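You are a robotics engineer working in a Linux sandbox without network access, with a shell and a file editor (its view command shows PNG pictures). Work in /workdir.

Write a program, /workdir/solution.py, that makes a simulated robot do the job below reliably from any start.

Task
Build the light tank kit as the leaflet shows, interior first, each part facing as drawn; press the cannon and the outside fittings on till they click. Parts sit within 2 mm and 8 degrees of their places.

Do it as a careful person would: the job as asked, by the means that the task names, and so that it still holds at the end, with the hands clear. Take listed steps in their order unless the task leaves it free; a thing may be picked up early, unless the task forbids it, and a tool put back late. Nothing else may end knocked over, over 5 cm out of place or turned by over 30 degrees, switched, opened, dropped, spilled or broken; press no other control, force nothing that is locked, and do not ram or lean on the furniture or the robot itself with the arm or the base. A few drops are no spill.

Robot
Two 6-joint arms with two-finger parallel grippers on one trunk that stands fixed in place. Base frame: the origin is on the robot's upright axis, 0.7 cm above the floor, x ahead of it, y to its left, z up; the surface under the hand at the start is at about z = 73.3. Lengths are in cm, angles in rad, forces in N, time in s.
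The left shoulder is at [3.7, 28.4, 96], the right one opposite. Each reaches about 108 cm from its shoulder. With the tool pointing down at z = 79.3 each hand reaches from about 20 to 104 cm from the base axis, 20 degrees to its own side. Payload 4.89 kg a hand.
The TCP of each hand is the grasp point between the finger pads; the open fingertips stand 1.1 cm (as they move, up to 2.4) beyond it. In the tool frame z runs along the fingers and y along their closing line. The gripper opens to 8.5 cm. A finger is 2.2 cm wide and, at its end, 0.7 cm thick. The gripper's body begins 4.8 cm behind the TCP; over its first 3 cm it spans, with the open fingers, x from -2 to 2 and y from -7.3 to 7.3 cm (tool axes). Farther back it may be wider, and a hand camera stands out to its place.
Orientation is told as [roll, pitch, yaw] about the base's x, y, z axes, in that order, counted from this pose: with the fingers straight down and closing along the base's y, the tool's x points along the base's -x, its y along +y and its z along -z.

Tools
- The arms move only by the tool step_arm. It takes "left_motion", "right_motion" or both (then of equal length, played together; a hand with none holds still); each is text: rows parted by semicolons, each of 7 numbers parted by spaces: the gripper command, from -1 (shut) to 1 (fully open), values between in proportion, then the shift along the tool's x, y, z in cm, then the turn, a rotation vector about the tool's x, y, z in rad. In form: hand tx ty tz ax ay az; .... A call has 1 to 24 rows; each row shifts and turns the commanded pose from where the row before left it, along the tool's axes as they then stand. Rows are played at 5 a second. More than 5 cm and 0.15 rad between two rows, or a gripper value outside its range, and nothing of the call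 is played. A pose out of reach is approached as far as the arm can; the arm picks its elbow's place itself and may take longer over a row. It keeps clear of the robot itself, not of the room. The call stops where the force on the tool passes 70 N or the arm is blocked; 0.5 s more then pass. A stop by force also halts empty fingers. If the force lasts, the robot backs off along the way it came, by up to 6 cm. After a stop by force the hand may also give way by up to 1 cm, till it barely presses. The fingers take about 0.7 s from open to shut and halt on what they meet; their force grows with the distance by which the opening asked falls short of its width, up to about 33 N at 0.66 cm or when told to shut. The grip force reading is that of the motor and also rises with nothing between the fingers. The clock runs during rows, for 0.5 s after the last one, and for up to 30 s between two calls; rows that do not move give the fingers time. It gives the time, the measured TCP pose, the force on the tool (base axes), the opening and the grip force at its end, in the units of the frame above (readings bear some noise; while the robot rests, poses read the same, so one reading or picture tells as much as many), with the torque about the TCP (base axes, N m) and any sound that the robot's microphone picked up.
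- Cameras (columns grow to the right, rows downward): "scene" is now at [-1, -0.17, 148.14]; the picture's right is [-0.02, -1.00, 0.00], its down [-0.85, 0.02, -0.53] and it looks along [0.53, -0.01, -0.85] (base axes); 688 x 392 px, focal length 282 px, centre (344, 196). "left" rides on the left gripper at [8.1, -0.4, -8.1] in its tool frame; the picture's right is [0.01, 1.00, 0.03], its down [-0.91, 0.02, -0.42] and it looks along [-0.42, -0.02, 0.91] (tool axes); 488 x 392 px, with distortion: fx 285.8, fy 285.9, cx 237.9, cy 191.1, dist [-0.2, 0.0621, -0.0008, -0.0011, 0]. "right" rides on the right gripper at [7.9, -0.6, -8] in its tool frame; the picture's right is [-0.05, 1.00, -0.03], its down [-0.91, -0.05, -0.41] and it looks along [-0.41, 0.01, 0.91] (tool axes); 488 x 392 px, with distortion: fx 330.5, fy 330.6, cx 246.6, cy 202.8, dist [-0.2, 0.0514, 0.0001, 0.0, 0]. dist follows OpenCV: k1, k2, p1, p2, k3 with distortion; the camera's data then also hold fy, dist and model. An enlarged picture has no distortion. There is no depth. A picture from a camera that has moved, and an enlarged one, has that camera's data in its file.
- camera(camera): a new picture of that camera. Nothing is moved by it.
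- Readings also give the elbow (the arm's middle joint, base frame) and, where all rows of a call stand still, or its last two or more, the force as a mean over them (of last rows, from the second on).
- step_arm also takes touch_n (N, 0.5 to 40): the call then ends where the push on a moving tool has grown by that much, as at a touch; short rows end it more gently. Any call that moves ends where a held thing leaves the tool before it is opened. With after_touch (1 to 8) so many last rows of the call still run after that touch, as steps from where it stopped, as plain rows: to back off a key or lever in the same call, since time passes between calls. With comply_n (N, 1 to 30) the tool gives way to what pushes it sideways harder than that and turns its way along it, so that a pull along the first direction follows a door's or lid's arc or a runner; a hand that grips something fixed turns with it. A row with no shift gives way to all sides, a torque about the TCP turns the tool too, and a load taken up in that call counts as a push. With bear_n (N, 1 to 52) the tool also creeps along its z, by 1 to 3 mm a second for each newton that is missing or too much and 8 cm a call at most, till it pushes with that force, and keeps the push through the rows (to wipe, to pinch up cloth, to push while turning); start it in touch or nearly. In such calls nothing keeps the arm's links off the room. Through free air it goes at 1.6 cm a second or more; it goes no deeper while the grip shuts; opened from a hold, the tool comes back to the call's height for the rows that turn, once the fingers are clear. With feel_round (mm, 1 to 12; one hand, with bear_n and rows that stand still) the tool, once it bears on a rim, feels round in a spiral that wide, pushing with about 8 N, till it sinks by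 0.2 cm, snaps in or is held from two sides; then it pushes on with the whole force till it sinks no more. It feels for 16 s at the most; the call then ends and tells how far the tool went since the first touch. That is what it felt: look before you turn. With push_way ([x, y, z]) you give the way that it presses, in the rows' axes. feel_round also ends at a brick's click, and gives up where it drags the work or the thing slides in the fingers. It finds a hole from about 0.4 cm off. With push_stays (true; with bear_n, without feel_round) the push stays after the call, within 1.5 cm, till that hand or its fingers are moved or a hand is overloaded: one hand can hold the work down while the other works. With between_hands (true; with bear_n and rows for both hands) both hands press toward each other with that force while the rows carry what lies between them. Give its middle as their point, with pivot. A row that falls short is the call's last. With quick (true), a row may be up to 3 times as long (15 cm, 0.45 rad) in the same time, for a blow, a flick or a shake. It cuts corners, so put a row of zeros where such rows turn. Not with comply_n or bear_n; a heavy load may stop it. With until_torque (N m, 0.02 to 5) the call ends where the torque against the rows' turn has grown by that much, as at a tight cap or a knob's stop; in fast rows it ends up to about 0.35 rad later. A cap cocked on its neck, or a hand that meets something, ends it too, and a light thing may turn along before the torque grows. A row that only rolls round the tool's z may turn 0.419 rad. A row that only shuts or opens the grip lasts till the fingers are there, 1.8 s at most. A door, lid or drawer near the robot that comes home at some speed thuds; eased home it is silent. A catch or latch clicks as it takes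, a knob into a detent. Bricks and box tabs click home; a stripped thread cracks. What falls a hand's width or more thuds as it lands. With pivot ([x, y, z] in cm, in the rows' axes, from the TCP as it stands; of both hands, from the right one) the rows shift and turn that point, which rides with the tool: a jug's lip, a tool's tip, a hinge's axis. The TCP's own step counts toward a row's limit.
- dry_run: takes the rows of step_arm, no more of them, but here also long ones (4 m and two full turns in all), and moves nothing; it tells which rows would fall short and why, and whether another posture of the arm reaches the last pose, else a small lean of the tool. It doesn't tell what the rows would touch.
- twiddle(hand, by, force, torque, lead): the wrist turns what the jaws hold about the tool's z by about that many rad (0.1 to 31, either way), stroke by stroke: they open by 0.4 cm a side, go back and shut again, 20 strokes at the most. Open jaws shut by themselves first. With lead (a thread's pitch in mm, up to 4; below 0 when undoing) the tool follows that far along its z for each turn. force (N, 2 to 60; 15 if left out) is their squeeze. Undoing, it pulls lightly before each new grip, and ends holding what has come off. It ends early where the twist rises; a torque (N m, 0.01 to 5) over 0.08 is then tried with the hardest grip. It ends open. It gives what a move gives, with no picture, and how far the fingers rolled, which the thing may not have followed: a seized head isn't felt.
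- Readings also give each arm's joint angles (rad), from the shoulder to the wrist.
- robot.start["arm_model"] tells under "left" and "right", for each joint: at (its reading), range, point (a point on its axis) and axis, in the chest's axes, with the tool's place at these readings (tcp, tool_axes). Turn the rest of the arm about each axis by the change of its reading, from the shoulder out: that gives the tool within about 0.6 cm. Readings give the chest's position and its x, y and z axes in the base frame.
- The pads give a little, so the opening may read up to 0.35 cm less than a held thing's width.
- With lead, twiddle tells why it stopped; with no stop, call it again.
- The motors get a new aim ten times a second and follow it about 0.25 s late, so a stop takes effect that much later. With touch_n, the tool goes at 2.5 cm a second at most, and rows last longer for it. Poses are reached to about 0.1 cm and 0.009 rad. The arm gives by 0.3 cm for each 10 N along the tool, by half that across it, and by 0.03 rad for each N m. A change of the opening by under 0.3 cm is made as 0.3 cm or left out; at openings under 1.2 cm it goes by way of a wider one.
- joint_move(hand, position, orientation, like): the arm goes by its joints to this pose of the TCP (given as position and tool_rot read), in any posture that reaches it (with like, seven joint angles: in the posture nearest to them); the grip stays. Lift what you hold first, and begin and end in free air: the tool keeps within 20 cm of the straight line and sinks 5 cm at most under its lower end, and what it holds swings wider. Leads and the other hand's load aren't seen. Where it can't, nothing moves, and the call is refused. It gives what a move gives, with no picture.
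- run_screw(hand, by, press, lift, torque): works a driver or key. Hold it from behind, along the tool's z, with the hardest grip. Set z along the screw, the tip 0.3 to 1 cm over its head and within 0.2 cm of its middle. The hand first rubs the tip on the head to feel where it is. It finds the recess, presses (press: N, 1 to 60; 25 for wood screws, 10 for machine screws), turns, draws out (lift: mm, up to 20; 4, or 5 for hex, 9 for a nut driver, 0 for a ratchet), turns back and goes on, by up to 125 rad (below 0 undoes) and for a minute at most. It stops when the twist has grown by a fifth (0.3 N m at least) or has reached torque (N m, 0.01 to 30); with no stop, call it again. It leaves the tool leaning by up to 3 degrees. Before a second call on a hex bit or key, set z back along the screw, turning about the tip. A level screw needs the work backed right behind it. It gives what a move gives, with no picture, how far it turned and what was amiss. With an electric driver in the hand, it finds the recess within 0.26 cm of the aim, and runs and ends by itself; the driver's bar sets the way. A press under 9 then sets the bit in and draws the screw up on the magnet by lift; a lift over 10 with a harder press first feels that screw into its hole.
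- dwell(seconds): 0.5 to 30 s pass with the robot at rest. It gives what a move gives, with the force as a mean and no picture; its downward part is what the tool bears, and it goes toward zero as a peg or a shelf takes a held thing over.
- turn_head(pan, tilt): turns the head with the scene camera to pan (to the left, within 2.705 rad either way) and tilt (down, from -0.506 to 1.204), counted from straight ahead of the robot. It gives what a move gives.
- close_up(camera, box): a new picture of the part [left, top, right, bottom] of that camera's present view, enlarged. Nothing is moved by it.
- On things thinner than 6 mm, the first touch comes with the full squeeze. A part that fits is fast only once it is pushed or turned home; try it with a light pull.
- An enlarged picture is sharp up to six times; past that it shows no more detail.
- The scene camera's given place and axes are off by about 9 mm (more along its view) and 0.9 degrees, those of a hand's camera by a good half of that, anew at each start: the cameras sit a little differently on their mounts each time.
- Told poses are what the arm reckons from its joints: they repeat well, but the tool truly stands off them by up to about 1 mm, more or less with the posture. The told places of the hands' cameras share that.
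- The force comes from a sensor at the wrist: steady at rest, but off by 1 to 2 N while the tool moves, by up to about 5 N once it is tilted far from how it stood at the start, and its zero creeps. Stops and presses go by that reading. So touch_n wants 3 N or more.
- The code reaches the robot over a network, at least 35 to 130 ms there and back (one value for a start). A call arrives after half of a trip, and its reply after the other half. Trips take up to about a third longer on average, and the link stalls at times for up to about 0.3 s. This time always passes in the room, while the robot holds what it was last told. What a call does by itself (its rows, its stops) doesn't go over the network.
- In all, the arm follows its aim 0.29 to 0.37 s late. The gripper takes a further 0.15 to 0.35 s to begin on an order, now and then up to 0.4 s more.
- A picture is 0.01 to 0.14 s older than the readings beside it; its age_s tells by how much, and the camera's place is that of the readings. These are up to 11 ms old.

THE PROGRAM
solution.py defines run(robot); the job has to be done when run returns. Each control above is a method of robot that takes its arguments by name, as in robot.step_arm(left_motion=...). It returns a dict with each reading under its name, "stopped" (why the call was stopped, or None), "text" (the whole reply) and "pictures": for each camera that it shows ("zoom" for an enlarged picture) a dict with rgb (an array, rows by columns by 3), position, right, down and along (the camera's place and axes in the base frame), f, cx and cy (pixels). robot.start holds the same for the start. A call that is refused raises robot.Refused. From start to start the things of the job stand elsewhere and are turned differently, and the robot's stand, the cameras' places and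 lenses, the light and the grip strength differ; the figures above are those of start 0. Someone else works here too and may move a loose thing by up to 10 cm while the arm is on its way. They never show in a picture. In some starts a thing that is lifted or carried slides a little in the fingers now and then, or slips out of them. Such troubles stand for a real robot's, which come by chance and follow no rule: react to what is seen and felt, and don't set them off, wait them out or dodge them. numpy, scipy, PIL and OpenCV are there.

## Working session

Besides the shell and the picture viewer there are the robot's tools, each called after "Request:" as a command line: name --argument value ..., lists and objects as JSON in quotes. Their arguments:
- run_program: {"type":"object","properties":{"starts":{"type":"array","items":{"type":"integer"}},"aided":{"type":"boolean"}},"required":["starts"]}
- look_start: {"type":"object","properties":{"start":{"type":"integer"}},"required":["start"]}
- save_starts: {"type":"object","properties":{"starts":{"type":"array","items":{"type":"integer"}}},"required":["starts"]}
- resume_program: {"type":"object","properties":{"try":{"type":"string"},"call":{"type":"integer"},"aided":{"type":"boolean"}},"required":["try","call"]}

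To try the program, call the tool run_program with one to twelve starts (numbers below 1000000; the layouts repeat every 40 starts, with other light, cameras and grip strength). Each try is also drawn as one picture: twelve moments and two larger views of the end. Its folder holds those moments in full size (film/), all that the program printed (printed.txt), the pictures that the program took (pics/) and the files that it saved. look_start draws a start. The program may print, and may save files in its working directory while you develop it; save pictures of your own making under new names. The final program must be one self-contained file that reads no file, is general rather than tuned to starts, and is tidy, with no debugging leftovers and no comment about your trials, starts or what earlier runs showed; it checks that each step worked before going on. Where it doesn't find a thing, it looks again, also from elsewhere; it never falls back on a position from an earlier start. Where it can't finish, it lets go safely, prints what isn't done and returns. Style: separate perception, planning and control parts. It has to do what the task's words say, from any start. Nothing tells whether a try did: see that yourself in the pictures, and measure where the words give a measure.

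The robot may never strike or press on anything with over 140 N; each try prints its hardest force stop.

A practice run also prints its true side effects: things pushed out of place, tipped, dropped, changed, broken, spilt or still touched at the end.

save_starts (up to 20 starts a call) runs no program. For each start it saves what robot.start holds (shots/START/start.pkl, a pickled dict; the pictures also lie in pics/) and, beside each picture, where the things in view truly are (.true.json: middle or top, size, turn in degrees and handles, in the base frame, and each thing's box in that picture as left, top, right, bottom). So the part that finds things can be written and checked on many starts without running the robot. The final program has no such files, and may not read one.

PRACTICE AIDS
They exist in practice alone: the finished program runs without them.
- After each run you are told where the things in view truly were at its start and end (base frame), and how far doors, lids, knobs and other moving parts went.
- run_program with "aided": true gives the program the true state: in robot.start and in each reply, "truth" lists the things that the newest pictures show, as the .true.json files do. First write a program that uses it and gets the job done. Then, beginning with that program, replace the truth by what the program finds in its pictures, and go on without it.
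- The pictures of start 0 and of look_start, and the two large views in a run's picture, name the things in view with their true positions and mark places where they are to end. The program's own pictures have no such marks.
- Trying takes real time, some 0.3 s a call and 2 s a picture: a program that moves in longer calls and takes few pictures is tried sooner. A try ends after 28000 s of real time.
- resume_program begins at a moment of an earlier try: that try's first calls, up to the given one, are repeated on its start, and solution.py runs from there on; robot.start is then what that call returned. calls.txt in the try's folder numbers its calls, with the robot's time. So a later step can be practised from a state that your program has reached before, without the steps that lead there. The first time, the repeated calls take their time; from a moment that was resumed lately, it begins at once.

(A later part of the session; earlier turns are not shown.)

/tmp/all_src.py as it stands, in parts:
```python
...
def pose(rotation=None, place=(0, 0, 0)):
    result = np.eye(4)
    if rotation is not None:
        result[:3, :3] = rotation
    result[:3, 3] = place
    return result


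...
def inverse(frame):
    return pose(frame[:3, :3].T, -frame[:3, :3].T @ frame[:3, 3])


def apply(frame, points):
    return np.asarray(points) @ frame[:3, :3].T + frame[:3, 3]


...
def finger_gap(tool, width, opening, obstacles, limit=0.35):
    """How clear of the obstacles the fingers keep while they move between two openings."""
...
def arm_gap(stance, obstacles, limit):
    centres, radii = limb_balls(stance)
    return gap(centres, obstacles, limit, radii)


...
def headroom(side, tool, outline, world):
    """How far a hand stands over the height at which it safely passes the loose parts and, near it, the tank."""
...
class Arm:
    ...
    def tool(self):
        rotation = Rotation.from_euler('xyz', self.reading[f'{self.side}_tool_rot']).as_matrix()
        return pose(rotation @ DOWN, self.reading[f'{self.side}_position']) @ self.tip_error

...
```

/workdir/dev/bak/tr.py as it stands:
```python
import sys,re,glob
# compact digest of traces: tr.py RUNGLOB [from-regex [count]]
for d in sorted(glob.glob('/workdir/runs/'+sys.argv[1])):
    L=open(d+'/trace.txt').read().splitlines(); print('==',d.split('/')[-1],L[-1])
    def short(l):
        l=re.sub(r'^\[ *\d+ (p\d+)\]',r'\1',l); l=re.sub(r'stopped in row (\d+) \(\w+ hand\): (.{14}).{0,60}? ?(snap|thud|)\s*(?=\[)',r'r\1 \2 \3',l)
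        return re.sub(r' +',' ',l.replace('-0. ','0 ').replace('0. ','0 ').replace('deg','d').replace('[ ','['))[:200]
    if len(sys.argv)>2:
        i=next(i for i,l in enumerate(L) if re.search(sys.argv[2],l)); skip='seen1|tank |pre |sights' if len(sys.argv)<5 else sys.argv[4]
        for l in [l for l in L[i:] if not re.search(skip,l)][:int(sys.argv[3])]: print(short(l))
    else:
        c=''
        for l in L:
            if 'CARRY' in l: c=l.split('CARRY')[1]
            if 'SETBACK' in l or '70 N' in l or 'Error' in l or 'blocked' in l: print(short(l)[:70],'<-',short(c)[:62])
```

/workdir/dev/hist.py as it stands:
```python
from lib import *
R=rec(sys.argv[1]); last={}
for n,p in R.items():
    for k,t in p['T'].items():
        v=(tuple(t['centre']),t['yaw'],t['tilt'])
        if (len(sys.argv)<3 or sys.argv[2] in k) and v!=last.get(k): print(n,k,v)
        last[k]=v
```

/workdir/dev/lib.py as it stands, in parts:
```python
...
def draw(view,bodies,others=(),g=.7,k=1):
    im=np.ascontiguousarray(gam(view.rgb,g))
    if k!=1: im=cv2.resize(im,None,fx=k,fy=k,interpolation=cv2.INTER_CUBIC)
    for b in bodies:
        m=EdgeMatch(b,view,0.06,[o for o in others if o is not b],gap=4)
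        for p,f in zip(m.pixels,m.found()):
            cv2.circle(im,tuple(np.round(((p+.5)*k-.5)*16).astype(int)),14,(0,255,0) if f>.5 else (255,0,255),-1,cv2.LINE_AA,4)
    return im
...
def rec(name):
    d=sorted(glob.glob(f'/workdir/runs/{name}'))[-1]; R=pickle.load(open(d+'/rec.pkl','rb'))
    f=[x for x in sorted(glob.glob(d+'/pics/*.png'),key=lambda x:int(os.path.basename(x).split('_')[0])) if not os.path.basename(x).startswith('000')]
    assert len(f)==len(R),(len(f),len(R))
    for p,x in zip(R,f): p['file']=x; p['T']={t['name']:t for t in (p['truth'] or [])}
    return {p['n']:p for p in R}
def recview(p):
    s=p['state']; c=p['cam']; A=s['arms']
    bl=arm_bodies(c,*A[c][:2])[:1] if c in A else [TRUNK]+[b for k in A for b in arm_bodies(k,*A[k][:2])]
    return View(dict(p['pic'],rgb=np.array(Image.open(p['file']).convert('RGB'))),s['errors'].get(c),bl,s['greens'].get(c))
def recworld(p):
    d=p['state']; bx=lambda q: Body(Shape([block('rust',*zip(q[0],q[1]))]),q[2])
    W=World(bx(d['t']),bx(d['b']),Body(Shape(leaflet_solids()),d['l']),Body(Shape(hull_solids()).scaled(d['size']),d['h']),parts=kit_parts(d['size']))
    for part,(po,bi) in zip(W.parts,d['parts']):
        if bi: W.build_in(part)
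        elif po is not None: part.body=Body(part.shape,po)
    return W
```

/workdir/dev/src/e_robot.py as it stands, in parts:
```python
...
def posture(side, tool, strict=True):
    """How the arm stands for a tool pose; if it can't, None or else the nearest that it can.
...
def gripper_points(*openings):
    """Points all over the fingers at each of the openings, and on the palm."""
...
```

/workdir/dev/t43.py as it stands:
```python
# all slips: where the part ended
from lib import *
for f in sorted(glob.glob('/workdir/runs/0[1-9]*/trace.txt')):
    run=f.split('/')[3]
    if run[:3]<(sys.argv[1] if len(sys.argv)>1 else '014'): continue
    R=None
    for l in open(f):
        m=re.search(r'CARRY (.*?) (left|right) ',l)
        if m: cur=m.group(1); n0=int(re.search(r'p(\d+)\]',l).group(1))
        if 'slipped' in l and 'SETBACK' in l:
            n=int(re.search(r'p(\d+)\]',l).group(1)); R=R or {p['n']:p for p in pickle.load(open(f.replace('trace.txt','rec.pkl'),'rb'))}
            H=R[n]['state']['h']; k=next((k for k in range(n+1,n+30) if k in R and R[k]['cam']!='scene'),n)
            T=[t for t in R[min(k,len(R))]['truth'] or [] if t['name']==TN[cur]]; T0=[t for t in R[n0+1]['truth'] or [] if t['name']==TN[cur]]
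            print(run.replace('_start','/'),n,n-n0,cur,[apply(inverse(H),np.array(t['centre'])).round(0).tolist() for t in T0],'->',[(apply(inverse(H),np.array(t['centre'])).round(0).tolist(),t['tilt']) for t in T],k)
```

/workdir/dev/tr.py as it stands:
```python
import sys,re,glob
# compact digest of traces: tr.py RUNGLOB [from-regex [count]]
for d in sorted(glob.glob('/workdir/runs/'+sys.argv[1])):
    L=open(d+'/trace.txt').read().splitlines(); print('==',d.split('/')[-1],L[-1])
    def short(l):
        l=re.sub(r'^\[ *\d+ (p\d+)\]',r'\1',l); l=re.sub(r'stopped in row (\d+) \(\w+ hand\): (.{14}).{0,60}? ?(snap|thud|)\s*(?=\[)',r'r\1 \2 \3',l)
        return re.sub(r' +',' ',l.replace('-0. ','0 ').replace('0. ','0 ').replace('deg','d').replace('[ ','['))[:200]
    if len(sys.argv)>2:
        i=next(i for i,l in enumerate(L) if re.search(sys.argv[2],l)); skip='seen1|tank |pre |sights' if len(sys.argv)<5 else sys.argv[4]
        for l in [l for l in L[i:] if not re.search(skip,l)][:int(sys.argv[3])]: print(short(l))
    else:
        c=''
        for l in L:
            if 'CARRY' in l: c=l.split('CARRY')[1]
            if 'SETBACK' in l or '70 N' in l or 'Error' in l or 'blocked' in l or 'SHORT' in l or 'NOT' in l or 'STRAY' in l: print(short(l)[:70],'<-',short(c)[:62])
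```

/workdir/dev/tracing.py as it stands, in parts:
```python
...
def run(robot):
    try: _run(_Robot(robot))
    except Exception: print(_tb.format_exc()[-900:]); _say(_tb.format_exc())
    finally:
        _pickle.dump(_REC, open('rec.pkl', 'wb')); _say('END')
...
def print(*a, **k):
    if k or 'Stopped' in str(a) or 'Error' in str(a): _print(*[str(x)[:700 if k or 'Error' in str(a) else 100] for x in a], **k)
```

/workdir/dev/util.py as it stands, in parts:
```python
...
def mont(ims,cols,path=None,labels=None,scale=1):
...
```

Request:
run_program --starts '[31,32,33,34,35,37]' --aided true

```text
start 31: the program ran to its end; ended at 2462 s after 1011 calls; force stops 0; side effects: none; picture: runs/026_start31/film.png
truly, at the start (base frame, cm): tank lower hull middle [80.5, -3.2, 78.0], turned -83.0 degrees; model gearbox middle [89.1, 24.0, 77.1], turned -113.0 degrees; model seat middle [62.6, 29.9, 77.3], turned 142.0 degrees; shell bin middle [80.3, -27.8, 77.2], turned 54.0 degrees; model engine middle [87.5, -40.9, 77.2], turned -169.0 degrees; model radiator middle [86.4, 31.6, 77.2], turned 38.0 degrees; model fuel cell middle [68.9, 2.2, 77.1], turned -10.0 degrees; tank nose deck middle [77.7, -34.5, 76.6], turned 80.0 degrees; tank turret deck middle [84.3, -50.6, 75.7], turned 39.0 degrees; tank grille deck middle [78.3, 26.9, 76.3], turned 89.0 degrees; tank exhaust deck middle [78.1, 18.7, 76.7], turned 90.0 degrees; tank turret middle [63.3, -30.0, 77.1], turned 126.0 degrees; model cannon middle [69.2, 17.3, 76.3], turned -101.0 degrees; tank cupola middle [63.6, 19.9, 76.2], turned -162.0 degrees; model searchlight middle [68.8, -48.1, 75.6], turned -130.0 degrees; round tank hatch middle [91.6, 28.0, 76.0], turned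 -42.0 degrees
truly, at the end (base frame, cm): tank lower hull middle [80.4, -3.2, 78.0], turned -83.0 degrees; model gearbox middle [81.5, -11.9, 78.8], turned 97.0 degrees; model seat middle [81.1, -8.6, 79.0], turned -83.0 degrees; model radiator middle [79.5, 4.8, 78.9], turned 97.0 degrees; model fuel cell middle [79.2, 6.9, 78.8], turned -84.0 degrees; tank nose deck middle [81.4, -11.5, 81.3], turned -83.0 degrees; tank turret deck middle [80.7, -5.3, 81.3], turned -83.0 degrees; tank grille deck middle [80.0, 0.5, 80.9], turned -83.0 degrees; tank exhaust deck middle [79.3, 6.1, 81.3], turned -83.0 degrees; tank turret middle [82.5, -6.3, 84.0], turned -91.0 degrees; model cannon middle [82.3, -13.4, 83.8], turned -92.0 degrees; tank cupola middle [83.9, -4.1, 85.7], turned 179.0 degrees; model searchlight middle [81.2, -6.5, 86.5], turned -92.0 degrees; round tank hatch middle [84.5, -11.7, 82.6], turned -65.0 degrees; model locker middle [86.8, -4.6, 80.8], turned -83.0 degrees; model locker middle [74.6, -6.1, 80.8], turned -83.0 degrees

start 32: the program ran to its end; ended at 1923 s after 800 calls; force stops 0; side effects: none; picture: runs/026_start32/film.png
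truly, at the start (base frame, cm): tank lower hull middle [49.5, -6.9, 78.1], turned -110.0 degrees; model gearbox middle [62.2, 20.4, 77.3], turned 17.0 degrees; model seat middle [34.4, -13.7, 77.4], turned 126.0 degrees; shell bin middle [43.2, -53.5, 76.5], turned -103.0 degrees; model engine middle [57.7, -25.9, 77.3], turned 127.0 degrees; model radiator middle [60.5, 25.1, 77.3], turned 102.0 degrees; model fuel cell middle [28.9, -29.1, 76.9], turned -68.0 degrees; tank nose deck middle [32.7, -47.3, 76.4], turned -113.0 degrees; tank turret deck middle [50.9, 24.8, 76.8], turned 71.0 degrees; tank grille deck middle [47.3, -28.1, 76.4], turned -98.0 degrees; tank exhaust deck middle [51.8, 16.2, 76.8], turned -91.0 degrees; tank turret middle [56.1, -44.7, 77.2], turned -161.0 degrees; model cannon middle [43.2, 13.2, 76.4], turned 94.0 degrees; tank cupola middle [44.6, 33.2, 76.0], turned -119.0 degrees; model searchlight middle [59.6, 10.1, 76.2], turned -16.0 degrees; round tank hatch middle [49.0, -37.3, 76.2], turned 42.0 degrees
truly, at the end (base frame, cm): tank lower hull middle [49.5, -6.9, 78.1], turned -110.0 degrees; model gearbox middle [46.5, -15.2, 79.0], turned 70.0 degrees; model engine middle [51.0, -3.0, 79.0], turned -110.0 degrees; model radiator middle [52.3, 0.5, 79.0], turned 70.0 degrees; tank nose deck middle [46.7, -14.7, 81.3], turned -110.0 degrees; tank turret deck middle [48.8, -8.9, 81.3], turned -110.0 degrees; tank grille deck middle [50.9, -4.8, 82.3], turned -99.0 degrees; tank exhaust deck middle [52.8, 1.8, 81.4], turned -110.0 degrees; tank turret middle [56.1, -44.7, 77.2], turned -161.0 degrees; model cannon middle [43.2, 13.2, 76.4], turned 94.0 degrees; tank cupola middle [44.6, 33.2, 76.0], turned -119.0 degrees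; model searchlight middle [59.9, 9.9, 76.2], turned -20.0 degrees; round tank hatch middle [49.0, -37.3, 76.2], turned 42.0 degrees; model locker middle [59.7, 15.1, 76.3], turned 84.0 degrees; model fuel drum middle [36.3, 3.2, 76.4], turned -78.0 degrees; model locker middle [37.2, -32.9, 76.3], turned -58.0 degrees
 _travel
    _old_travel(self, arm, goal, opening)
    ~~~~~~~~~~~^^^^^^^^^^^^^^^^^^^^^^^^^^
  File "solution.py", line 2243, in travel
    arrived = arm.follow(tools)
  File "solution.py", line 2568, in new
    r = old(*a, **k)
  File "solution.py", line 2029, in follow
    return self._play([step for step in steps if np.abs(step).max() > 1e-4] + [self.STILL] * rests, **options)
           ~~~~~~~~~~^^^^^^^^^^^^^^^^^^^^^^^^^^^^^^^^^^^^^^^^^^^^^^^^^^^^^^^^^^^^^^^^^^^^^^^^^^^^^^^^^^^^^^^^^
  File "solution.py", line 2018, in _play
    self.reading = self.robot.step_arm(**{f'{self.side}_motion': rows}, **options)
                   ~~~~~~~~~~~~~~~~~~~^^^^^^^^^^^^^^^^^^^^^^^^^^^^^^^^^^^^^^^^^^^

start 33: the program ran to its end; ended at 2827 s after 1208 calls; force stops 0; side effects: none; picture: runs/026_start33/film.png
truly, at the start (base frame, cm): tank lower hull middle [58.1, 2.7, 77.8], turned -87.0 degrees; model gearbox middle [64.4, 30.6, 76.9], turned 166.0 degrees; model seat middle [41.6, 27.9, 77.1], turned 126.0 degrees; shell bin middle [51.1, -42.6, 76.2], turned 159.0 degrees; model engine middle [67.3, -22.1, 77.0], turned -50.0 degrees; model radiator middle [48.0, -4.2, 77.0], turned 13.0 degrees; model fuel cell middle [62.3, 37.2, 76.9], turned 66.0 degrees; tank nose deck middle [63.2, -43.9, 75.5], turned -162.0 degrees; tank turret deck middle [59.0, -18.5, 76.4], turned 175.0 degrees; tank grille deck middle [54.3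, 21.6, 76.1], turned 96.0 degrees; tank exhaust deck middle [51.5, 32.4, 76.5], turned 107.0 degrees; tank turret middle [49.4, -21.1, 76.9], turned 103.0 degrees; model cannon middle [46.4, 19.6, 76.1], turned 92.0 degrees; tank cupola middle [53.3, 42.8, 75.1], turned 116.0 degrees; model searchlight middle [44.7, -33.2, 75.8], turned 81.0 degrees; round tank hatch middle [70.2, 25.5, 75.0], turned 177.0 degrees
truly, at the end (base frame, cm): tank lower hull middle [58.2, 2.7, 77.8], turned -87.0 degrees; model gearbox middle [58.6, -6.4, 78.7], turned 93.0 degrees; model fuel cell middle [57.6, 13.1, 78.7], turned -87.0 degrees; tank nose deck middle [58.6, -6.0, 81.1], turned -87.0 degrees; tank turret deck middle [58.3, 0.4, 81.1], turned -87.0 degrees; tank grille deck middle [58.0, 6.5, 80.8], turned -87.0 degrees; tank exhaust deck middle [57.6, 12.2, 81.2], turned -87.0 degrees; tank turret middle [58.3, -0.8, 83.6], turned -88.0 degrees; model cannon middle [58.6, -8.1, 83.4], turned -87.0 degrees; tank cupola middle [59.2, 1.6, 85.6], turned 93.0 degrees; model searchlight middle [56.5, -1.1, 85.8], turned -87.0 degrees; round tank hatch middle [61.7, -6.4, 82.5], turned 135.0 degrees; model locker middle [52.0, 0.1, 80.7], turned 93.0 degrees; model fuel drum middle [64.0, 12.0, 81.2], turned 93.0 degrees; model locker middle [64.5, 0.7, 80.7], turned -87.0 degrees; model fuel drum middle [51.4, 11.3, 81.2], turned -87.0 degrees

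start 34: the program ran to its end; ended at 1341 s after 606 calls; force stops 0; side effects: none; picture: runs/026_start34/film.png
truly, at the start (base frame, cm): tank lower hull middle [46.0, -4.5, 76.7], turned -108.0 degrees; model gearbox middle [55.3, 23.9, 75.8], turned -110.0 degrees; model seat middle [27.5, -8.9, 76.0], turned 111.0 degrees; shell bin middle [51.3, -49.8, 75.0], turned 3.0 degrees; model engine middle [53.2, -41.8, 75.9], turned 130.0 degrees; model radiator middle [55.6, 27.8, 75.9], turned -91.0 degrees; model fuel cell middle [26.6, -39.6, 75.8], turned -169.0 degrees; tank nose deck middle [37.3, -40.6, 75.3], turned 79.0 degrees; tank turret deck middle [39.4, -28.9, 75.3], turned -178.0 degrees; tank grille deck middle [45.6, 16.3, 75.0], turned 87.0 degrees; tank exhaust deck middle [31.5, -30.3, 75.4], turned 3.0 degrees; tank turret middle [47.1, 25.7, 75.8], turned -1.0 degrees; model cannon middle [36.8, 13.8, 75.0], turned 88.0 degrees; tank cupola middle [32.6, 19.1, 74.9], turned -106.0 degrees; model searchlight middle [34.2, -47.7, 74.2], turned -87.0 degrees; round tank hatch middle [57.4, 18.2, 74.7], turned -69.0 degrees
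truly, at the end (base frame, cm): tank lower hull middle [46.0, -4.5, 76.7], turned -108.0 degrees; model gearbox middle [43.2, -13.0, 77.5], turned -109.0 degrees; model seat middle [44.3, -9.7, 77.7], turned -108.0 degrees; shell bin middle [45.6, -5.6, 77.6], turned 72.0 degrees; model engine middle [47.3, -0.4, 77.6], turned -108.0 degrees; model radiator middle [48.5, 3.2, 77.6], turned 72.0 degrees; model fuel cell middle [49.1, 5.2, 77.5], turned 72.0 degrees; tank nose deck middle [39.9, -21.4, 76.2], turned -110.0 degrees; tank turret deck middle [39.4, -28.9, 75.3], turned -178.0 degrees; tank grille deck middle [45.6, 16.3, 75.0], turned 87.0 degrees; tank exhaust deck middle [31.5, -30.3, 75.4], turned 3.0 degrees; tank turret middle [47.1, 25.7, 75.8], turned -1.0 degrees; model cannon middle [36.8, 13.8, 75.0], turned 88.0 degrees; tank cupola middle [32.6, 19.1, 74.9], turned -106.0 degrees; model searchlight middle [34.2, -47.7, 74.2], turned -87.0 degrees; round tank hatch middle [57.4, 18.2, 74.7], turned -69.0 degrees
~~~~~~~~~~~~^^^^^^
  File "solution.py", line 2180, in build_in
    self.take_stock()
    ~~~~~~~~~~~~~~~^^
  File "solution.py", line 2324, in take_stock
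    view = self.eyes.panorama(work_area(world, 3.0))
  File "solution.py", line 2131, in panorama
    piece = self._view('scene', self._enlarged('scene', low + cell * tile - 1, low + (cell + 1) * tile + 1))
                                ~~~~~~~~~~~~~~^^^^^^^^^^^^^^^^^^^^^^^^^^^^^^^^^^^^^^^^^^^^^^^^^^^^^^^^^^^^^
  File "solution.py", line 2097, in _enlarged
    return self.robot.close_up(camera=camera, box=[*low.tolist(), *high.tolist()])['pictures']['zoom']
           ~~~~~~~~~~~~~~~~~~~^^^^^^^^^^^^^^^^^^^^^^^^^^^^^^^^^^^^^^^^^^^^^^^^^^^

start 35: the program ran to its end; ended at 1097 s after 419 calls; force stops 0; side effects: tk radiator on the floor; picture: runs/026_start35/film.png
truly, at the start (base frame, cm): tank lower hull middle [81.2, 4.2, 78.2], turned -88.0 degrees; model gearbox middle [86.8, 29.9, 77.4], turned -51.0 degrees; model seat middle [65.3, 39.3, 77.6], turned -152.0 degrees; shell bin middle [92.2, -18.6, 77.5], turned 153.0 degrees; model engine middle [83.8, -19.4, 77.5], turned 120.0 degrees; model radiator middle [69.0, 4.2, 77.5], turned -99.0 degrees; model fuel cell middle [85.9, 37.4, 77.4], turned 10.0 degrees; tank nose deck middle [78.6, -27.0, 77.0], turned -82.0 degrees; tank turret deck middle [65.9, -34.4, 76.6], turned 12.0 degrees; tank grille deck middle [79.5, 26.0, 76.7], turned 104.0 degrees; tank exhaust deck middle [78.1, 34.1, 77.0], turned 87.0 degrees; tank turret middle [73.2, -17.9, 77.4], turned -179.0 degrees; model cannon middle [70.6, 22.0, 76.7], turned 87.0 degrees; tank cupola middle [64.3, 34.2, 76.6], turned 10.0 degrees; model searchlight middle [73.7, -35.7, 76.0], turned -68.0 degrees; round tank hatch middle [91.0, 29.0, 76.4], turned 121.0 degrees
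truly, at the end (base frame, cm): tank lower hull middle [81.2, 4.2, 78.2], turned -88.0 degrees; model gearbox middle [81.5, -3.8, 79.0], turned -88.0 degrees; model seat middle [81.4, -0.7, 79.1], turned -87.0 degrees; shell bin middle [81.2, 3.1, 79.1], turned -88.0 degrees; model engine middle [81.1, 8.0, 79.0], turned -88.0 degrees; model radiator middle [81.7, -3.3, 1.7], turned 0.0 degrees; model fuel cell middle [85.9, 37.4, 77.4], turned 10.0 degrees; tank nose deck middle [78.6, -27.0, 77.0], turned -82.0 degrees; tank turret deck middle [65.9, -34.4, 76.6], turned 12.0 degrees; tank grille deck middle [82.4, 20.5, 76.7], turned 101.0 degrees; tank exhaust deck middle [78.1, 34.1, 77.0], turned 87.0 degrees; tank turret middle [73.2, -17.9, 77.4], turned -179.0 degrees; model cannon middle [70.4, 22.0, 76.7], turned 89.0 degrees; tank cupola middle [64.3, 34.2, 76.6], turned 10.0 degrees; model searchlight middle [73.7, -35.7, 76.0], turned -68.0 degrees; round tank hatch middle [91.0, 29.0, 76.4], turned 121.0 degrees
 _travel
    _old_travel(self, arm, goal, opening)
    ~~~~~~~~~~~^^^^^^^^^^^^^^^^^^^^^^^^^^
  File "solution.py", line 2243, in travel
    arrived = arm.follow(tools)
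  File "solution.py", line 2568, in new
    r = old(*a, **k)
  File "solution.py", line 2029, in follow
    return self._play([step for step in steps if np.abs(step).max() > 1e-4] + [self.STILL] * rests, **options)
           ~~~~~~~~~~^^^^^^^^^^^^^^^^^^^^^^^^^^^^^^^^^^^^^^^^^^^^^^^^^^^^^^^^^^^^^^^^^^^^^^^^^^^^^^^^^^^^^^^^^
  File "solution.py", line 2018, in _play
    self.reading = self.robot.step_arm(**{f'{self.side}_motion': rows}, **options)
                   ~~~~~~~~~~~~~~~~~~~^^^^^^^^^^^^^^^^^^^^^^^^^^^^^^^^^^^^^^^^^^^

start 37: the program ran to its end; ended at 1815 s after 806 calls; force stops 0; side effects: none; picture: runs/026_start37/film.png
truly, at the start (base frame, cm): tank lower hull middle [66.2, 4.7, 78.2], turned -72.0 degrees; model gearbox middle [72.8, 32.3, 77.5], turned 162.0 degrees; model seat middle [46.9, 30.2, 77.6], turned 142.0 degrees; shell bin middle [80.4, -39.4, 76.7], turned -148.0 degrees; model engine middle [70.0, -37.0, 77.1], turned 13.0 degrees; model radiator middle [78.2, -9.0, 77.5], turned -22.0 degrees; model fuel cell middle [69.5, 39.2, 77.5], turned -85.0 degrees; tank nose deck middle [60.5, -39.1, 76.6], turned 7.0 degrees; tank turret deck middle [54.1, -15.4, 77.0], turned -104.0 degrees; tank grille deck middle [62.0, 26.4, 76.7], turned -114.0 degrees; tank exhaust deck middle [62.3, 35.0, 77.0], turned -90.0 degrees; tank turret middle [76.0, -19.1, 77.4], turned -109.0 degrees; model cannon middle [54.7, 22.7, 76.7], turned 159.0 degrees; tank cupola middle [50.3, 16.9, 76.6], turned -133.0 degrees; model searchlight middle [56.2, -40.5, 75.6], turned -35.0 degrees; round tank hatch middle [54.6, 10.4, 76.4], turned 155.0 degrees
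truly, at the end (base frame, cm): tank lower hull middle [66.1, 4.7, 78.2], turned -72.0 degrees; model gearbox middle [68.7, -3.0, 79.0], turned 108.0 degrees; model engine middle [65.0, 8.4, 79.1], turned 108.0 degrees; model radiator middle [63.8, 11.7, 79.1], turned -72.0 degrees; model fuel cell middle [63.2, 13.6, 79.0], turned 108.0 degrees; tank nose deck middle [68.6, -2.7, 81.3], turned -72.0 degrees; tank turret deck middle [66.8, 2.8, 81.3], turned -72.0 degrees; tank grille deck middle [65.1, 8.0, 81.0], turned -72.0 degrees; tank exhaust deck middle [63.4, 12.9, 81.3], turned -72.0 degrees; tank turret middle [67.1, 1.8, 83.4], turned -72.0 degrees; model cannon middle [69.1, -4.4, 83.3], turned -73.0 degrees; tank cupola middle [67.3, 4.1, 85.3], turned -117.0 degrees; model searchlight middle [65.6, 1.1, 85.5], turned -72.0 degrees; round tank hatch middle [71.4, -2.3, 82.5], turned 138.0 degrees; model locker middle [61.4, 1.0, 80.9], turned 109.0 degrees; model fuel drum middle [58.2, 10.6, 81.3], turned -72.0 degrees
```

```bash
cd /workdir/dev; sed -i 's/print(_tb.format_exc()\[-900:\])/print("Error", _tb.format_exc()[-160:])/' tracing.py; cat ev.py; python t43.py 026 | cut -c1-110
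```

```text
# events digest: ev.py RUNGLOB
import re,glob,sys,itertools
for f in sorted(glob.glob(f'/workdir/runs/{sys.argv[1]}/trace.txt')):
    cur='';out=[];L=open(f).readlines()
    for l in L:
        p=re.search(r' p(\d+)\]',l); 
        if not p: continue
        m=re.search(r'CARRY ([a-z ]+) (left|right)',l)
        if m: cur=m[1]
        m=re.search(r'SETBACK (.*)|(DRAG .*?) t|(STRAY [a-z ]+ [\d.]+)|(SHORT)|(seated NOT)|(NO CARRY)|(70 N|blocked)|(pop)|(TOPPRESS False)',l)
        if m: out.append((cur+':'+next(g for g in m.groups() if g).replace('it has ','').replace('the fingers','f'),p[1]))
    G=[(k,list(g)) for k,g in itertools.groupby(out,key=lambda x:x[0])]
    print('==',f.split('/')[-2],L[-1].strip()[:18],'built',sum('BUILT' in l for l in L),'top',sum('TOPPRESS True' in l for l in L),'moves',sum(' MOVE ' in l for l in L),'|','; '.join(f'{k} p{g[0][1]}'+f' x{len(g)}'*(len(g)>1) for k,g in G)[:900])
026/31 30 1 gearbox [[-26.0, 12.0, 2.0]] -> [([-16.0, 6.0, 1.0], 90)] 38
026/31 47 1 gearbox [[2.0, -14.0, 2.0]] -> [([3.0, -10.0, 1.0], 90)] 55
026/31 95 1 engine [[39.0, 3.0, 2.0]] -> [([17.0, 1.0, 2.0], 0)] 103
026/31 111 1 radiator [[-34.0, 10.0, 2.0]] -> [([-17.0, 8.0, 2.0], 90)] 119
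026/31 137 1 fuel cell [[-6.0, -11.0, 2.0]] -> [([-10.0, 0.0, 4.0], 0)] 145
026/31 169 1 turret deck [[31.0, -5.0, 1.0]] -> [([3.0, 0.0, 7.0], 19)] 177
026/31 189 1 exhaust deck [[-22.0, -0.0, 2.0]] -> [([-16.0, 1.0, 4.0], 32)] 197
026/31 207 1 grille deck [[-30.0, 1.0, 1.0]] -> [([-13.0, -2.0, 5.0], 57)] 215
026/31 244 1 searchlight [[44.0, -17.0, 0.0]] -> [([15.0, -6.0, 1.0], 0)] 252
026/31 260 1 cupola [[-25.0, -14.0, 1.0]] -> [([-14.0, -7.0, 1.0], 81)] 268
026/31 289 1 hatch [[-3.0, -14.0, 1.0]] -> [([-2.0, -17.0, 1.0], 0)] 297
026/31 305 1 crate [] -> [] 313
026/32 37 1 gearbox [[-30.0, 3.0, 2.0]] -> [([-14.0, 1.0, 2.0], 0)] 51
026/32 62 1 seat [[12.0, -12.0, 2.0]] -> [([8.0, -12.0, 1.0], 138)] 76
026/32 94 1 shell bin [[46.0, 10.0, 1.0]] -> [([7.0, -1.0, 6.0], 24)] 108
026/32 126 1 radiator [[-34.0, -1.0, 2.0]] -> [([-10.0, 1.0, 4.0], 22)] 140
026/32 164 1 nose deck [[44.0, -2.0, 1.0]] -> [([11.0, 0.0, 6.0], 12)] 178
026/32 188 1 turret deck [[-30.0, -10.0, 1.0]] -> [([-21.0, -0.0, 3.0], 157)] 202
026/32 220 1 exhaust deck [[-22.0, -6.0, 1.0]] -> [([-19.0, -4.0, 1.0], 0)] 234
026/32 242 1 grille deck [[21.0, 5.0, 1.0]] -> [([-2.0, 1.0, 7.0], 23)] 256
026/33 32 1 gearbox [[-27.0, 8.0, 2.0]] -> [([-2.0, -1.0, 3.0], 90)] 42
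026/33 77 1 shell bin [[45.0, -9.0, 1.0]] -> [([17.0, -7.0, 2.0], 90)] 87
026/33 100 1 engine [[26.0, 8.0, 2.0]] -> [([17.0, 4.0, 2.0], 90)] 110
026/33 123 1 radiator [[7.0, -10.0, 2.0]] -> [([6.0, -10.0, 2.0], 0)] 133
026/33 141 1 fuel cell [[-34.0, 6.0, 2.0]] -> [([-14.0, 1.0, 2.0], 0)] 151
026/33 159 1 nose deck [[47.0, 3.0, 0.0]] -> [([17.0, 2.0, 2.0], 152)] 169
026/33 206 1 turret deck [[24.0, -1.0, 1.0]] -> [([9.0, -0.0, 8.0], 0)] 216
026/33 234 1 grille deck [[-19.0, -3.0, 1.0]] -> [([-21.0, -3.0, 1.0], 180)] 244
026/33 279 1 searchlight [[1.0, -14.0, 1.0]] -> [([5.0, -13.0, 1.0], 86)] 289
026/33 319 1 crate [[-20.0, 6.0, 1.0]] -> [([-10.0, 15.0, -0.0], 180)] 329
026/33 349 1 crate [[-0.0, -14.0, 2.0]] -> [([-6.0, -12.0, 1.0], 0)] 359
026/33 377 1 drum [] -> [] 387
026/33 424 1 drum [] -> [] 434
026/34 37 1 gearbox [[-30.0, 0.0, 2.0]] -> [([-2.0, 1.0, 3.0], 110)] 51
026/34 59 1 gearbox [[-2.0, 1.0, 3.0]] -> [([-0.0, -13.0, 2.0], 90)] 73
026/34 86 1 seat [[10.0, -16.0, 2.0]] -> [([10.0, -14.0, 1.0], 90)] 100
026/34 119 1 engine [[34.0, 18.0, 2.0]] -> [([2.0, 3.0, 7.0], 51)] 133
026/34 159 1 fuel cell [[-2.0, -15.0, 2.0]] -> [([-1.0, -15.0, 1.0], 90)] 173
026/34 186 1 nose deck [[37.0, 3.0, 1.0]] -> [([18.0, -1.0, 2.0], 19)] 200
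026/35 36 1 seat [[-35.0, -14.0, 2.0]] -> [([-21.0, -8.0, 1.0], 90)] 44
026/35 69 1 radiator [[-0.0, -12.0, 2.0]] -> [([7.0, -0.0, -74.0], 90)] 77
026/37 37 1 seat [[-30.0, -10.0, 2.0]] -> [([-5.0, -1.0, 3.0], 90)] 46
026/37 103 1 turret deck [[16.0, -18.0, 1.0]] -> [([2.0, -9.0, 4.0], 33)] 112
026/37 122 1 exhaust deck [[-30.0, 6.0, 1.0]] -> [([-17.0, -1.0, 2.0], 161)] 131
026/37 172 1 searchlight [[5.0, -12.0, 1.0]] -> [([7.0, -15.0, 1.0], 86)] 181
026/37 206 1 crate [[-18.0, 13.0, 1.0]] -> [([1.0, 11.0, 1.0], 180)] 215
026/37 250 1 drum [] -> [] 259
```

```bash
cd /workdir/dev && python hist.py 026_start31 'tank turret' | grep -v deck | cut -c1-100;  python tr.py '026_start31' 'CARRY turret (left|right)' 36 'push|bear|seen1' | cut -c1-170
```

```text
1 tank turret ((63.3, -30.0, 77.1), 126.0, 0)
233 tank turret ((80.8, -6.6, 86.0), -84.0, 0)
234 tank turret ((81.0, -6.5, 84.8), -83.0, 0)
235 tank turret ((81.0, -6.5, 83.6), -83.0, 0)
241 tank turret ((81.0, -6.4, 83.6), -83.0, 0)
257 tank turret ((81.0, -6.5, 83.6), -82.0, 0)
283 tank turret ((81.0, -6.5, 83.6), -83.0, 0)
323 tank turret ((81.1, -7.3, 85.1), -83.0, 21)
324 tank turret ((82.6, -6.3, 84.0), -91.0, 12)
329 tank turret ((82.5, -6.3, 84.0), -91.0, 12)
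== 026_start31 [2847 p351] END
p231 CARRY turret right c1.0 t0/0 Y z0.80 w5.82 f0.00 o1.1 SEAT
p232 pre 0.68 [-0.01 -0.02 0 ] [0 0 -0.1]d
p232 held 5.88 [-0.03 0 -0.01] [0 0 0.]d
p233 load 0.52 [0.05 0.01 0 ] [0 0.1 0.3]d*
p233 tank 0.65 [0 0.04 0.02] [0 0.1 0 ]d
p234 load 0.48 [-0.01 -0.01 0 ] [0 0 -0.1]d*
p234 tank 0.63 [0 0 -0.01] [0 0.1 0 ]d
p234 right r12 changed by as [80.81 -5.31 84.62] [0.3, -0.3, 0.9] 5.88
p234 let go at [-0.04 0.04 0 ] [0.1 -0.2 -0.1]d 5.88
p235 seated 0.57 [-0.03 0.03 -0.01] [0.1 -0.3 0.2]d* | 0.63 [0.02 0.03 0.04] [0.4 -1.5 0.1]d
p235 BUILT turret
p237 seen2 cannon 0.80 [69.2 17.3 76.2] t0; cupola 0.78 [63.6 19.8 76.1] t0 | unseen []
p237 CARRY cannon right c1.5 t0/0 Y z0.59 w2.74 f0.00 o1.1 SEAT
p238 pre 0.70 [-0.04 -0.01 0.01] [0 0.1 -0.2]d
p238 held 2.73 [-0.07 0 -0.04] [0 0 0.]d
p239 load 0.65 [0.03 0.07 0 ] [0.1 0 -0.5]d*
p239 tank 0.63 [0 0 0.01] [0 0 -0.1]d
p240 load 0.58 [0.03 -0.01 -0.01] [0 -0.1 -0.1]d*
p240 tank 0.62 [0.02 -0.01 0.04] [0 0 0.1]d
p240 right r13 changed by as snap[81.39 -9.86 85.56] [0.5, 0.5, 0.8] 2.73
p240 let go at [0 0.04 0.05] [0 0.1 -0.2]d 2.73
p241 seated 0.63 [-0.01 0.06 0.01] [0 0.1 -0.5]d* | 0.67 [0.02 0.08 0.09] [0.9 0.3 -0.5]d
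p241 BUILT cannon
p243 seen2 searchlight 0.64 [68.8 -48.1 75.5] t0 | unseen []
p243 CARRY searchlight right c3.4 t15/14 Y z0.83 w1.48 f0.00 o1.1 SEAT
p244 pre 0.77 [0.03 -0.03 0 ] [0 -0.2 -0.1]d
p244 held 1.43 [-0.01 0 0.05] [0 0 0.]d
p244 FORCED DROP
p244 let go at [9.05 -3.46 2.21] [-0.1 0.7 -10.9]d 0.0
p244 SETBACK it has slipped from the fingers
p253 seen2 searchlight 0.75 [76. -18.5 76.4] t0 | unseen []
p253 CARRY searchlight right c1.6 t0/0 Y z0.40 w1.48 f0.00 o1.1 SEAT
p254 pre 0.75 [0.01 0.01 0 ] [0 0 0.1]d
p254 held 1.43 [0.04 0 -0.05] [0 0 0.]d
p255 load 0.64 [-0.04 0.04 0 ] [0 0 -0.1]d*
p255 tank 0.60 [-0.01 -0.02 0 ] [-0.1 0 0.2]d
```

```bash
cd /workdir/dev && python tr.py '026_start31' 'p305' 30 'push|bear|seen1' | cut -c1-170; python tr.py '026_start32' 'p242' 40 'push|bear|seen1' | cut -c1-170;  python tr.py '026_start34' 'p186' 30 'push|bear|seen1' | cut -c1-170; python tr.py '026_start35' 'p69' 10 'seen1' | cut -c1-170
```

```text
== 026_start31 [2847 p351] END
p305 pre 0.65 [0.02 -0.04 0 ] [0.1 0 0.1]d
p305 held 4.73 [-0.03 0 0.02] [0 0 0.]d
p305 FORCED DROP
p305 let go at [9.08 -6.8 8.5 ] [-0.4 0 164.4]d 0.0
p305 SETBACK it has slipped from the fingers
p314 seen2 crate 0.75 [88.1 19.7 76.1] t0 | unseen []
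p314 CARRY crate left c3.7 t15/14 X z0.84 w4.70 f0.00 o1.1 SEAT
p315 pre 0.69 [0.02 -0.01 0 ] [0.1 0 0 ]d
p315 held 4.73 [-0.04 0 -0.02] [0 0 0.]d
p316 load 0.69 [0.02 -0.04 0 ] [0.1 0.2 -0.1]d*
p316 tank 0.63 [-0.01 0.1 0.07] [0.4 0 0 ]d
p317 load 0.78 [0.03 -0.01 0 ] [0 0.1 0 ]d*
p317 tank 0.51 [-0.01 0.01 -0.08] [0.1 -0.1 0 ]d
p317 left r21 changed by as snap[86.86 -4.65 82.96] [1.7, 2.7, 2.1] 4.73
p317 let go at [-0.05 -0.05 0.06] [ -0.1 0 -179.7]d 4.73
p318 seated 0.53 [-0.01 -0.07 0 ] [0 0 0.3]d* | 0.54 [-0.02 -0.04 0.08] [-0.1 0.2 0.3]d
p318 BUILT crate
p320 seen2 crate 0.57 [80.2 -20.8 76.3] t87 | unseen []
p322 seen4 crate 0.61 [80.2 -20.8 76.3] t87 | unseen []
p322 CARRY crate right c4.6 t27/59 X z1.39 w4.70 f0.00 o1.1 MOVE [66.48 -3.69 76.07]
p323 pre 0.61 [-0.01 0 0.01] [-0.3 0.2 0 ]d
p323 held 4.73 [0.01 0 0.04] [0 0 0.]d
p323 right r17 changed by as [65.27 -4.84 77.86] [-0.6, 3.1, 1.6] 4.73
p323 let go at [-3.35 -7.97 -4.59] [0.2 0.2 38.3]d 4.73
p325 seen2 crate 0.76 [66.4 -3.8 76.1] t0 | unseen []
p325 CARRY crate right c1.2 t0/0 X z0.55 w4.70 f0.00 o1.1 SEAT
p326 pre 0.69 [-0.06 0.04 0 ] [0 0 -0.1]d
p326 held 4.73 [-0.03 0 0 ] [0 0 0.]d
p327 load 0.57 [-0.1 0 0 ] [0 0 0.2]d*
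p327 tank 0.62 [0 -0.13 -0.07] [-0.3 0 0.2]d
== 026_start32 [2311 p350] END
p242 pre 0.81 [0.04 -0.03 0 ] [-0.1 0 0 ]d
p242 held 5.45 [-0.05 0 0.04] [0 0 0.]d
p242 FORCED DROP
p242 let go at [-0.04 0.06 4.16] [0.5 -0.2 0.2]d 0.0
p242 SETBACK it has slipped from the fingers
p257 seen2 | unseen ['grille deck']
p259 seen4 | unseen ['grille deck']
p259 STRAY grille deck 0.34 (array([51.1, -4.6, 83. ]), array([-0.08, 0.51, 0.86]))
p287 seen2 | unseen ['grille deck']
p287 STRAY grille deck 0.40 (array([56.1, -15.3, 84.2]), array([0.77, -0.29, -0.57]))
p289 seen2 | unseen ['grille deck']
p291 seen4 | unseen ['grille deck']
p291 STRAY grille deck 0.27 (array([51.3, -3.8, 83. ]), array([0.08, -0.35, -0.93]))
p293 seen2 | unseen ['grille deck']
p293 STRAY grille deck 0.52 (array([51.8, -1.9, 83.5]), array([0.06, 0.6 , -0.8 ]))
p295 seen2 | unseen ['grille deck']
p297 seen4 | unseen ['grille deck']
p297 STRAY grille deck 0.52 (array([50.9, -4.6, 82.7]), array([0.22, 0.35, 0.91]))
p299 seen2 | unseen ['grille deck']
p299 STRAY grille deck 0.42 (array([39.3, -9.8, 82.4]), array([-0.58, 0.22, -0.78]))
p301 seen2 | unseen ['grille deck']
p303 seen4 | unseen ['grille deck']
p303 STRAY grille deck 0.15 (array([39.9, -11.2, 82. ]), array([-0.43, 0.24, -0.87]))
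p305 seen2 drum 0.68 [36.4 3.2 76.4] t86 | unseen ['grille deck']
p307 seen2 | unseen ['grille deck']
p309 seen2 | unseen ['grille deck']
p311 seen2 hatch 0.78 [49. -37.2 76.1] t0 | unseen ['grille deck']
p313 seen2 cannon 0.69 [43.1 13. 76.4] t0; crate 0.70 [59.7 14.9 76.3] t0; searchlight 0.54 [59.8 9.8 76.2] t85 | unseen ['grille deck']
p315 seen2 crate 0.62 [37.2 -32.8 76.3] t0 | unseen ['grille deck']
p317 seen2 cannon 0.74 [43.2 13.1 76.4] t0 | unseen ['grille deck']
p319 seen2 drum 0.63 [62.8 -35.3 75.6] t83 | unseen ['grille deck']
p321 seen2 crate 0.64 [59.6 14.8 76.3] t0; searchlight 0.49 [59.9 9.7 76.2] t86 | unseen ['grille deck']
p323 seen2 turret 0.65 [56. -44.6 77.2] t0; hatch 0.86 [49. -37.2 76.1] t0 | unseen ['grille deck']
p325 seen2 | unseen ['grille deck']
p327 seen2 cupola 0.46 [44.6 33. 75.9] t24 | unseen ['grille deck']
p329 seen2 crate 0.61 [37.3 -32.8 76.3] t0 | unseen ['grille deck']
p331 seen2 | unseen ['grille deck']
p333 seen2 turret 0.70 [56.1 -44.6 77.2] t0; drum 0.58 [62.9 -35.3 75.5] t86 | unseen ['grille deck']
p335 seen2 cupola 0.49 [44.6 33. 75.9] t20 | unseen ['grille deck']
p337 seen2 | unseen ['grille deck']
== 026_start34 [1701 p294] END
p186 pre 0.73 [0.02 -0.01 0 ] [0 0 -0.]d
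p186 held 6.15 [-0.02 0 0 ] [0 0 0.]d
p186 FORCED DROP
p186 let go at [4.76 0.47 2.59] [-0.2 0.1 -29. ]d 0.0
p186 SETBACK it has slipped from the fingers
p201 seen2 nose deck 0.69 [39.9 -21.6 76.3] t19; turret deck 0.67 [39.4 -29. 75.3] t0 | unseen []
p201 TOUCH nose deck ('right', array([39.77, -21.71, 79.87]), np.float64(0.0))
p201 NO CARRY
p201 SETBACK there is no way to take it
p216 seen2 turret deck 0.58 [39.4 -29. 75.3] t0; nose deck 0.69 [39.9 -21.6 76.3] t19 | unseen []
p216 TOUCH nose deck ('right', array([39.78, -21.74, 79.87]), np.float64(0.0))
p216 NO CARRY
p216 SETBACK there is no way to take it
p231 seen2 nose deck 0.75 [40 -21.5 76.3] t19; turret deck 0.63 [39.5 -29. 75.3] t0 | unseen []
p231 TOUCH nose deck ('right', array([39.89, -21.71, 79.85]), np.float64(0.0))
p231 NO CARRY
p231 SETBACK there is no way to take it
p246 seen2 nose deck 0.76 [39.8 -21.6 76.3] t19; turret deck 0.69 [39.4 -29. 75.3] t0 | unseen []
p246 TOUCH nose deck ('right', array([39.76, -21.71, 79.88]), np.float64(0.0))
p246 NO CARRY
p246 SETBACK there is no way to take it
p261 seen2 nose deck 0.71 [39.9 -21.6 76.3] t20; turret deck 0.83 [39.4 -29. 75.3] t0 | unseen []
p261 TOUCH nose deck ('right', array([39.8 , -21.73, 79.91]), np.float64(0.0))
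p261 NO CARRY
p261 SETBACK there is no way to take it
p276 seen2 turret deck 0.72 [39.3 -29. 75.3] t0; nose deck 0.72 [39.8 -21.6 76.3] t19 | unseen []
p276 TOUCH nose deck ('right', array([39.75, -21.72, 79.86]), np.float64(0.0))
p276 NO CARRY
p276 SETBACK there is no way to take it
p291 seen2 nose deck 0.73 [39.9 -21.6 76.3] t19; turret deck 0.82 [39.4 -29. 75.3] t0 | unseen []
== 026_start35 [1227 p177] END
p69 pre 0.83 [0.05 -0.05 0 ] [0.5 -0.1 0.1]d
p69 held 3.39 [-0.02 0 0.03] [0 0 0.]d
p69 left push thud, thud, thud, thud [77.5 9.67 86.89] [-1.1, 0.0, -0.7] 4.38
p69 FORCED DROP
p69 let go at [1.92 -3.4 5.18] [ 0.1 -0.4 176.9]d 0.0
p69 SETBACK it has slipped from the fingers
p78 seen2 radiator 0.24 [80.7 17. 77.9] t89 | unseen []
p80 seen4 | unseen ['radiator']
p80 STRAY radiator 0.20 (array([80.4, 19.1, 79.1]), array([-0.97, -0.22, 0.07]))
p96 seen2 grille deck 0.69 [82.3 20.5 76.7] t0 | unseen ['radiator']
```

```bash
cd /workdir/dev && cat src/e_robot.py; cat > t45.py <<'EOF'
from lib import *
R=rec('026_start31'); ims=[]
for n in (321,322,323):
    p=R[n]; W=recworld(p); tool,op=p['state']['arms'][p['cam']][:2]; st=posture(p['cam'],tool)
    print(n,p['cam'],apply(inverse(W.tank.pose),tool[:3,3]),tool[:3,2]@W.tank.pose[:3,:3],tool[:3,0]@W.tank.pose[:3,:3],op,arm_gap(st,[W.tank],5),finger_gap(tool,op,op,[W.tank],5),headroom(p['cam'],tool,gripper_points(op),W),p['T']['tank turret']['tilt'])
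    ims.append(draw(recview(p),[W.tank]))
mont(ims,3,'v/a.png',scale=.8)
EOF
python t45.py
```

```text
# ======================================================================================
# Shapes: the robot
# ======================================================================================

OUTWARD = {'left': 1, 'right': -1}
DOWN = np.diag([-1.0, 1.0, -1.0])    # the tool's axes when its fingers point straight down
WIDEST = 8.5
UPPER_ARM, FOREARM, WRIST_OFFSET, WRIST_LINK, TOOL_LENGTH = 42.5, 39.2, 13.4, 10.0, 24.2
CAMERA_PLACE, CAMERA_END, CAMERA_RADIUS = np.array([8.0, -0.5, -8.0]), np.array([8.5, 0, -9.3]), 2.4
TRUNK = Body(Shape([block('black', (-20, 16), 53, (0, 81))]), np.eye(4))
NECK = Body(Shape([rod('black', 7, 81, 160, facets=8)]), np.eye(4))

Posture = namedtuple('Posture', 'azimuth stretch roll limbs')


def posture(side, tool, strict=True):
    """How the arm stands for a tool pose; if it can't, None or else the nearest that it can.

    Stretch is the cosine of the elbow's angle; limbs are (end, end, radius), the upper arm first.
    """
    base = np.array([6.0, 42.0 * OUTWARD[side], 96.0])
    along = tool[:3, 2]
    wrist = tool[:3, 3] - TOOL_LENGTH * along
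    distance = max(np.linalg.norm((wrist - base)[:2]), WRIST_OFFSET)
    azimuth = heading(wrist - base) + OUTWARD[side] * np.arcsin(WRIST_OFFSET / distance)
    ahead, left = turn(Z * azimuth).T[:2]
    inward, link = -OUTWARD[side] * left, unit(np.cross(along, left))
    hinge = wrist - WRIST_LINK * link
    forward, upward = (hinge - base) @ ahead, hinge[2] - base[2]
    stretch = (forward ** 2 + upward ** 2 - UPPER_ARM ** 2 - FOREARM ** 2) / (2 * UPPER_ARM * FOREARM)
    roll = np.arctan2(np.cross(link, tool[:3, 0]) @ along, -link @ tool[:3, 0])
    if strict and not (distance > WRIST_OFFSET + 2 and -0.9 < stretch < 0.98 and abs(roll) < 2.98):
        return None
    stretch = np.clip(stretch, -1, 1)
    rise = np.arctan2(upward, forward) + np.arctan2(np.sqrt(1 - stretch ** 2), UPPER_ARM / FOREARM + stretch)
    elbow = base + UPPER_ARM * (np.cos(rise) * ahead + np.sin(rise) * Z)
    limbs = [(base + 13.8 * inward, elbow + 13.8 * inward, 5.5),
             (elbow + 2 * inward, elbow + 14 * inward, 5.5),
             (elbow + 0.7 * inward, hinge - 12.7 * inward, 4.0),
             (hinge - 14.7 * inward, hinge, 4.0),
             (hinge - link, wrist + link, 4.0),
             (wrist - 2 * along, wrist + 12.5 * along, 4.3),
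             (*apply(tool, [(3, 0, -13), CAMERA_END]), CAMERA_RADIUS)]
    return Posture(azimuth, stretch, roll, limbs)


def fingertip(opening):
    """How far the fingertips stand beyond the TCP."""
    return np.sqrt(5.75 ** 2 - (opening / 2 - 0.55) ** 2) - 3.3


def finger_pieces(opening):
    """A finger's pad and links, each as a half width and an outline in the tool's y and z."""
    y, z = opening / 2, fingertip(opening)
    crank = (5.6 + 0.14 * opening, -6.6 - 0.28 * opening)
    return [(1.1, [(y, z), (y + 0.72, z), (y + 0.72, z - 3.75), (y, z - 3.75)]),
            (0.75, [(y + 0.7, z - 0.5), (y + 1.35, z - 0.9), (y + 3.05, z - 4.9), (y + 0.1, z - 4.9)]),
            (1.95, [(y + 0.1, z - 4.3), (y + 0.75, z - 3.75), (y + 1.4, z - 4.3), (2.0, -7.9), (0.6, -7.9)]),
            (1.4, [(y + 1.5, z - 4.6), (y + 3.05, z - 4.9), crank, (3.0, -8.9)])]


@lru_cache
def gripper_shape(opening):
    return Shape([Solid('black', [(x, side * y, z) for y, z in outline for x in (-half, half)])
                  for half, outline in finger_pieces(opening) for side in SIDES])


@lru_cache
def gripper_points(*openings):
    """Points all over the fingers at each of the openings, and on the palm."""
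    points = [(x, y, -6.0) for x in (-2, 0, 2) for y in (-2, 0, 2)]
    for half, outline in itertools.chain(*map(finger_pieces, openings)):
        fine = half < 1.2
        for a, b in zip(outline, outline[1:] + outline[:1]):
            points += [(x, side * y, z) for y, z in beads(a, b, 0.5 if fine else 1.5)[1:]
                       for x in beads(-half, half, 0.8 if fine else 2) for side in SIDES]
    return np.array(points)


def elbow_body(side, tool):
    return Body(Shape([block('grey', 1, 1, 1)]), shift(posture(side, tool, strict=False).limbs[1][0]))


def arm_bodies(side, tool, opening):
    """The arm and its gripper, as things that hide or hinder."""
    stance = posture(side, tool)
    limbs = [rod('grey', radius + 0.5, -radius, np.linalg.norm(b - a) + radius, unit(b - a), 8).at(*a)
             for a, b, radius in (stance.limbs if stance else [])]
    return [Body(gripper_shape(round(opening, 1)), tool)] + ([Body(Shape(limbs), np.eye(4))] if limbs else [])


321 right [18.276  5.099 14.56 ] [-0.322 -0.132 -0.937] [ 0.862  0.369 -0.348] 8.48 5 5 0.056842728575531964 0
322 right [24.086 -8.188 14.569] [-0.306 -0.135 -0.942] [ 0.864  0.375 -0.335] 8.48 5 5 9.221126551953077 0
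323 right [18.783 -1.162  7.242] [-0.306 -0.354 -0.884] [ 0.568  0.677 -0.468] 5.8 5 0.08061216586351483 -8.078546561429874 21
```

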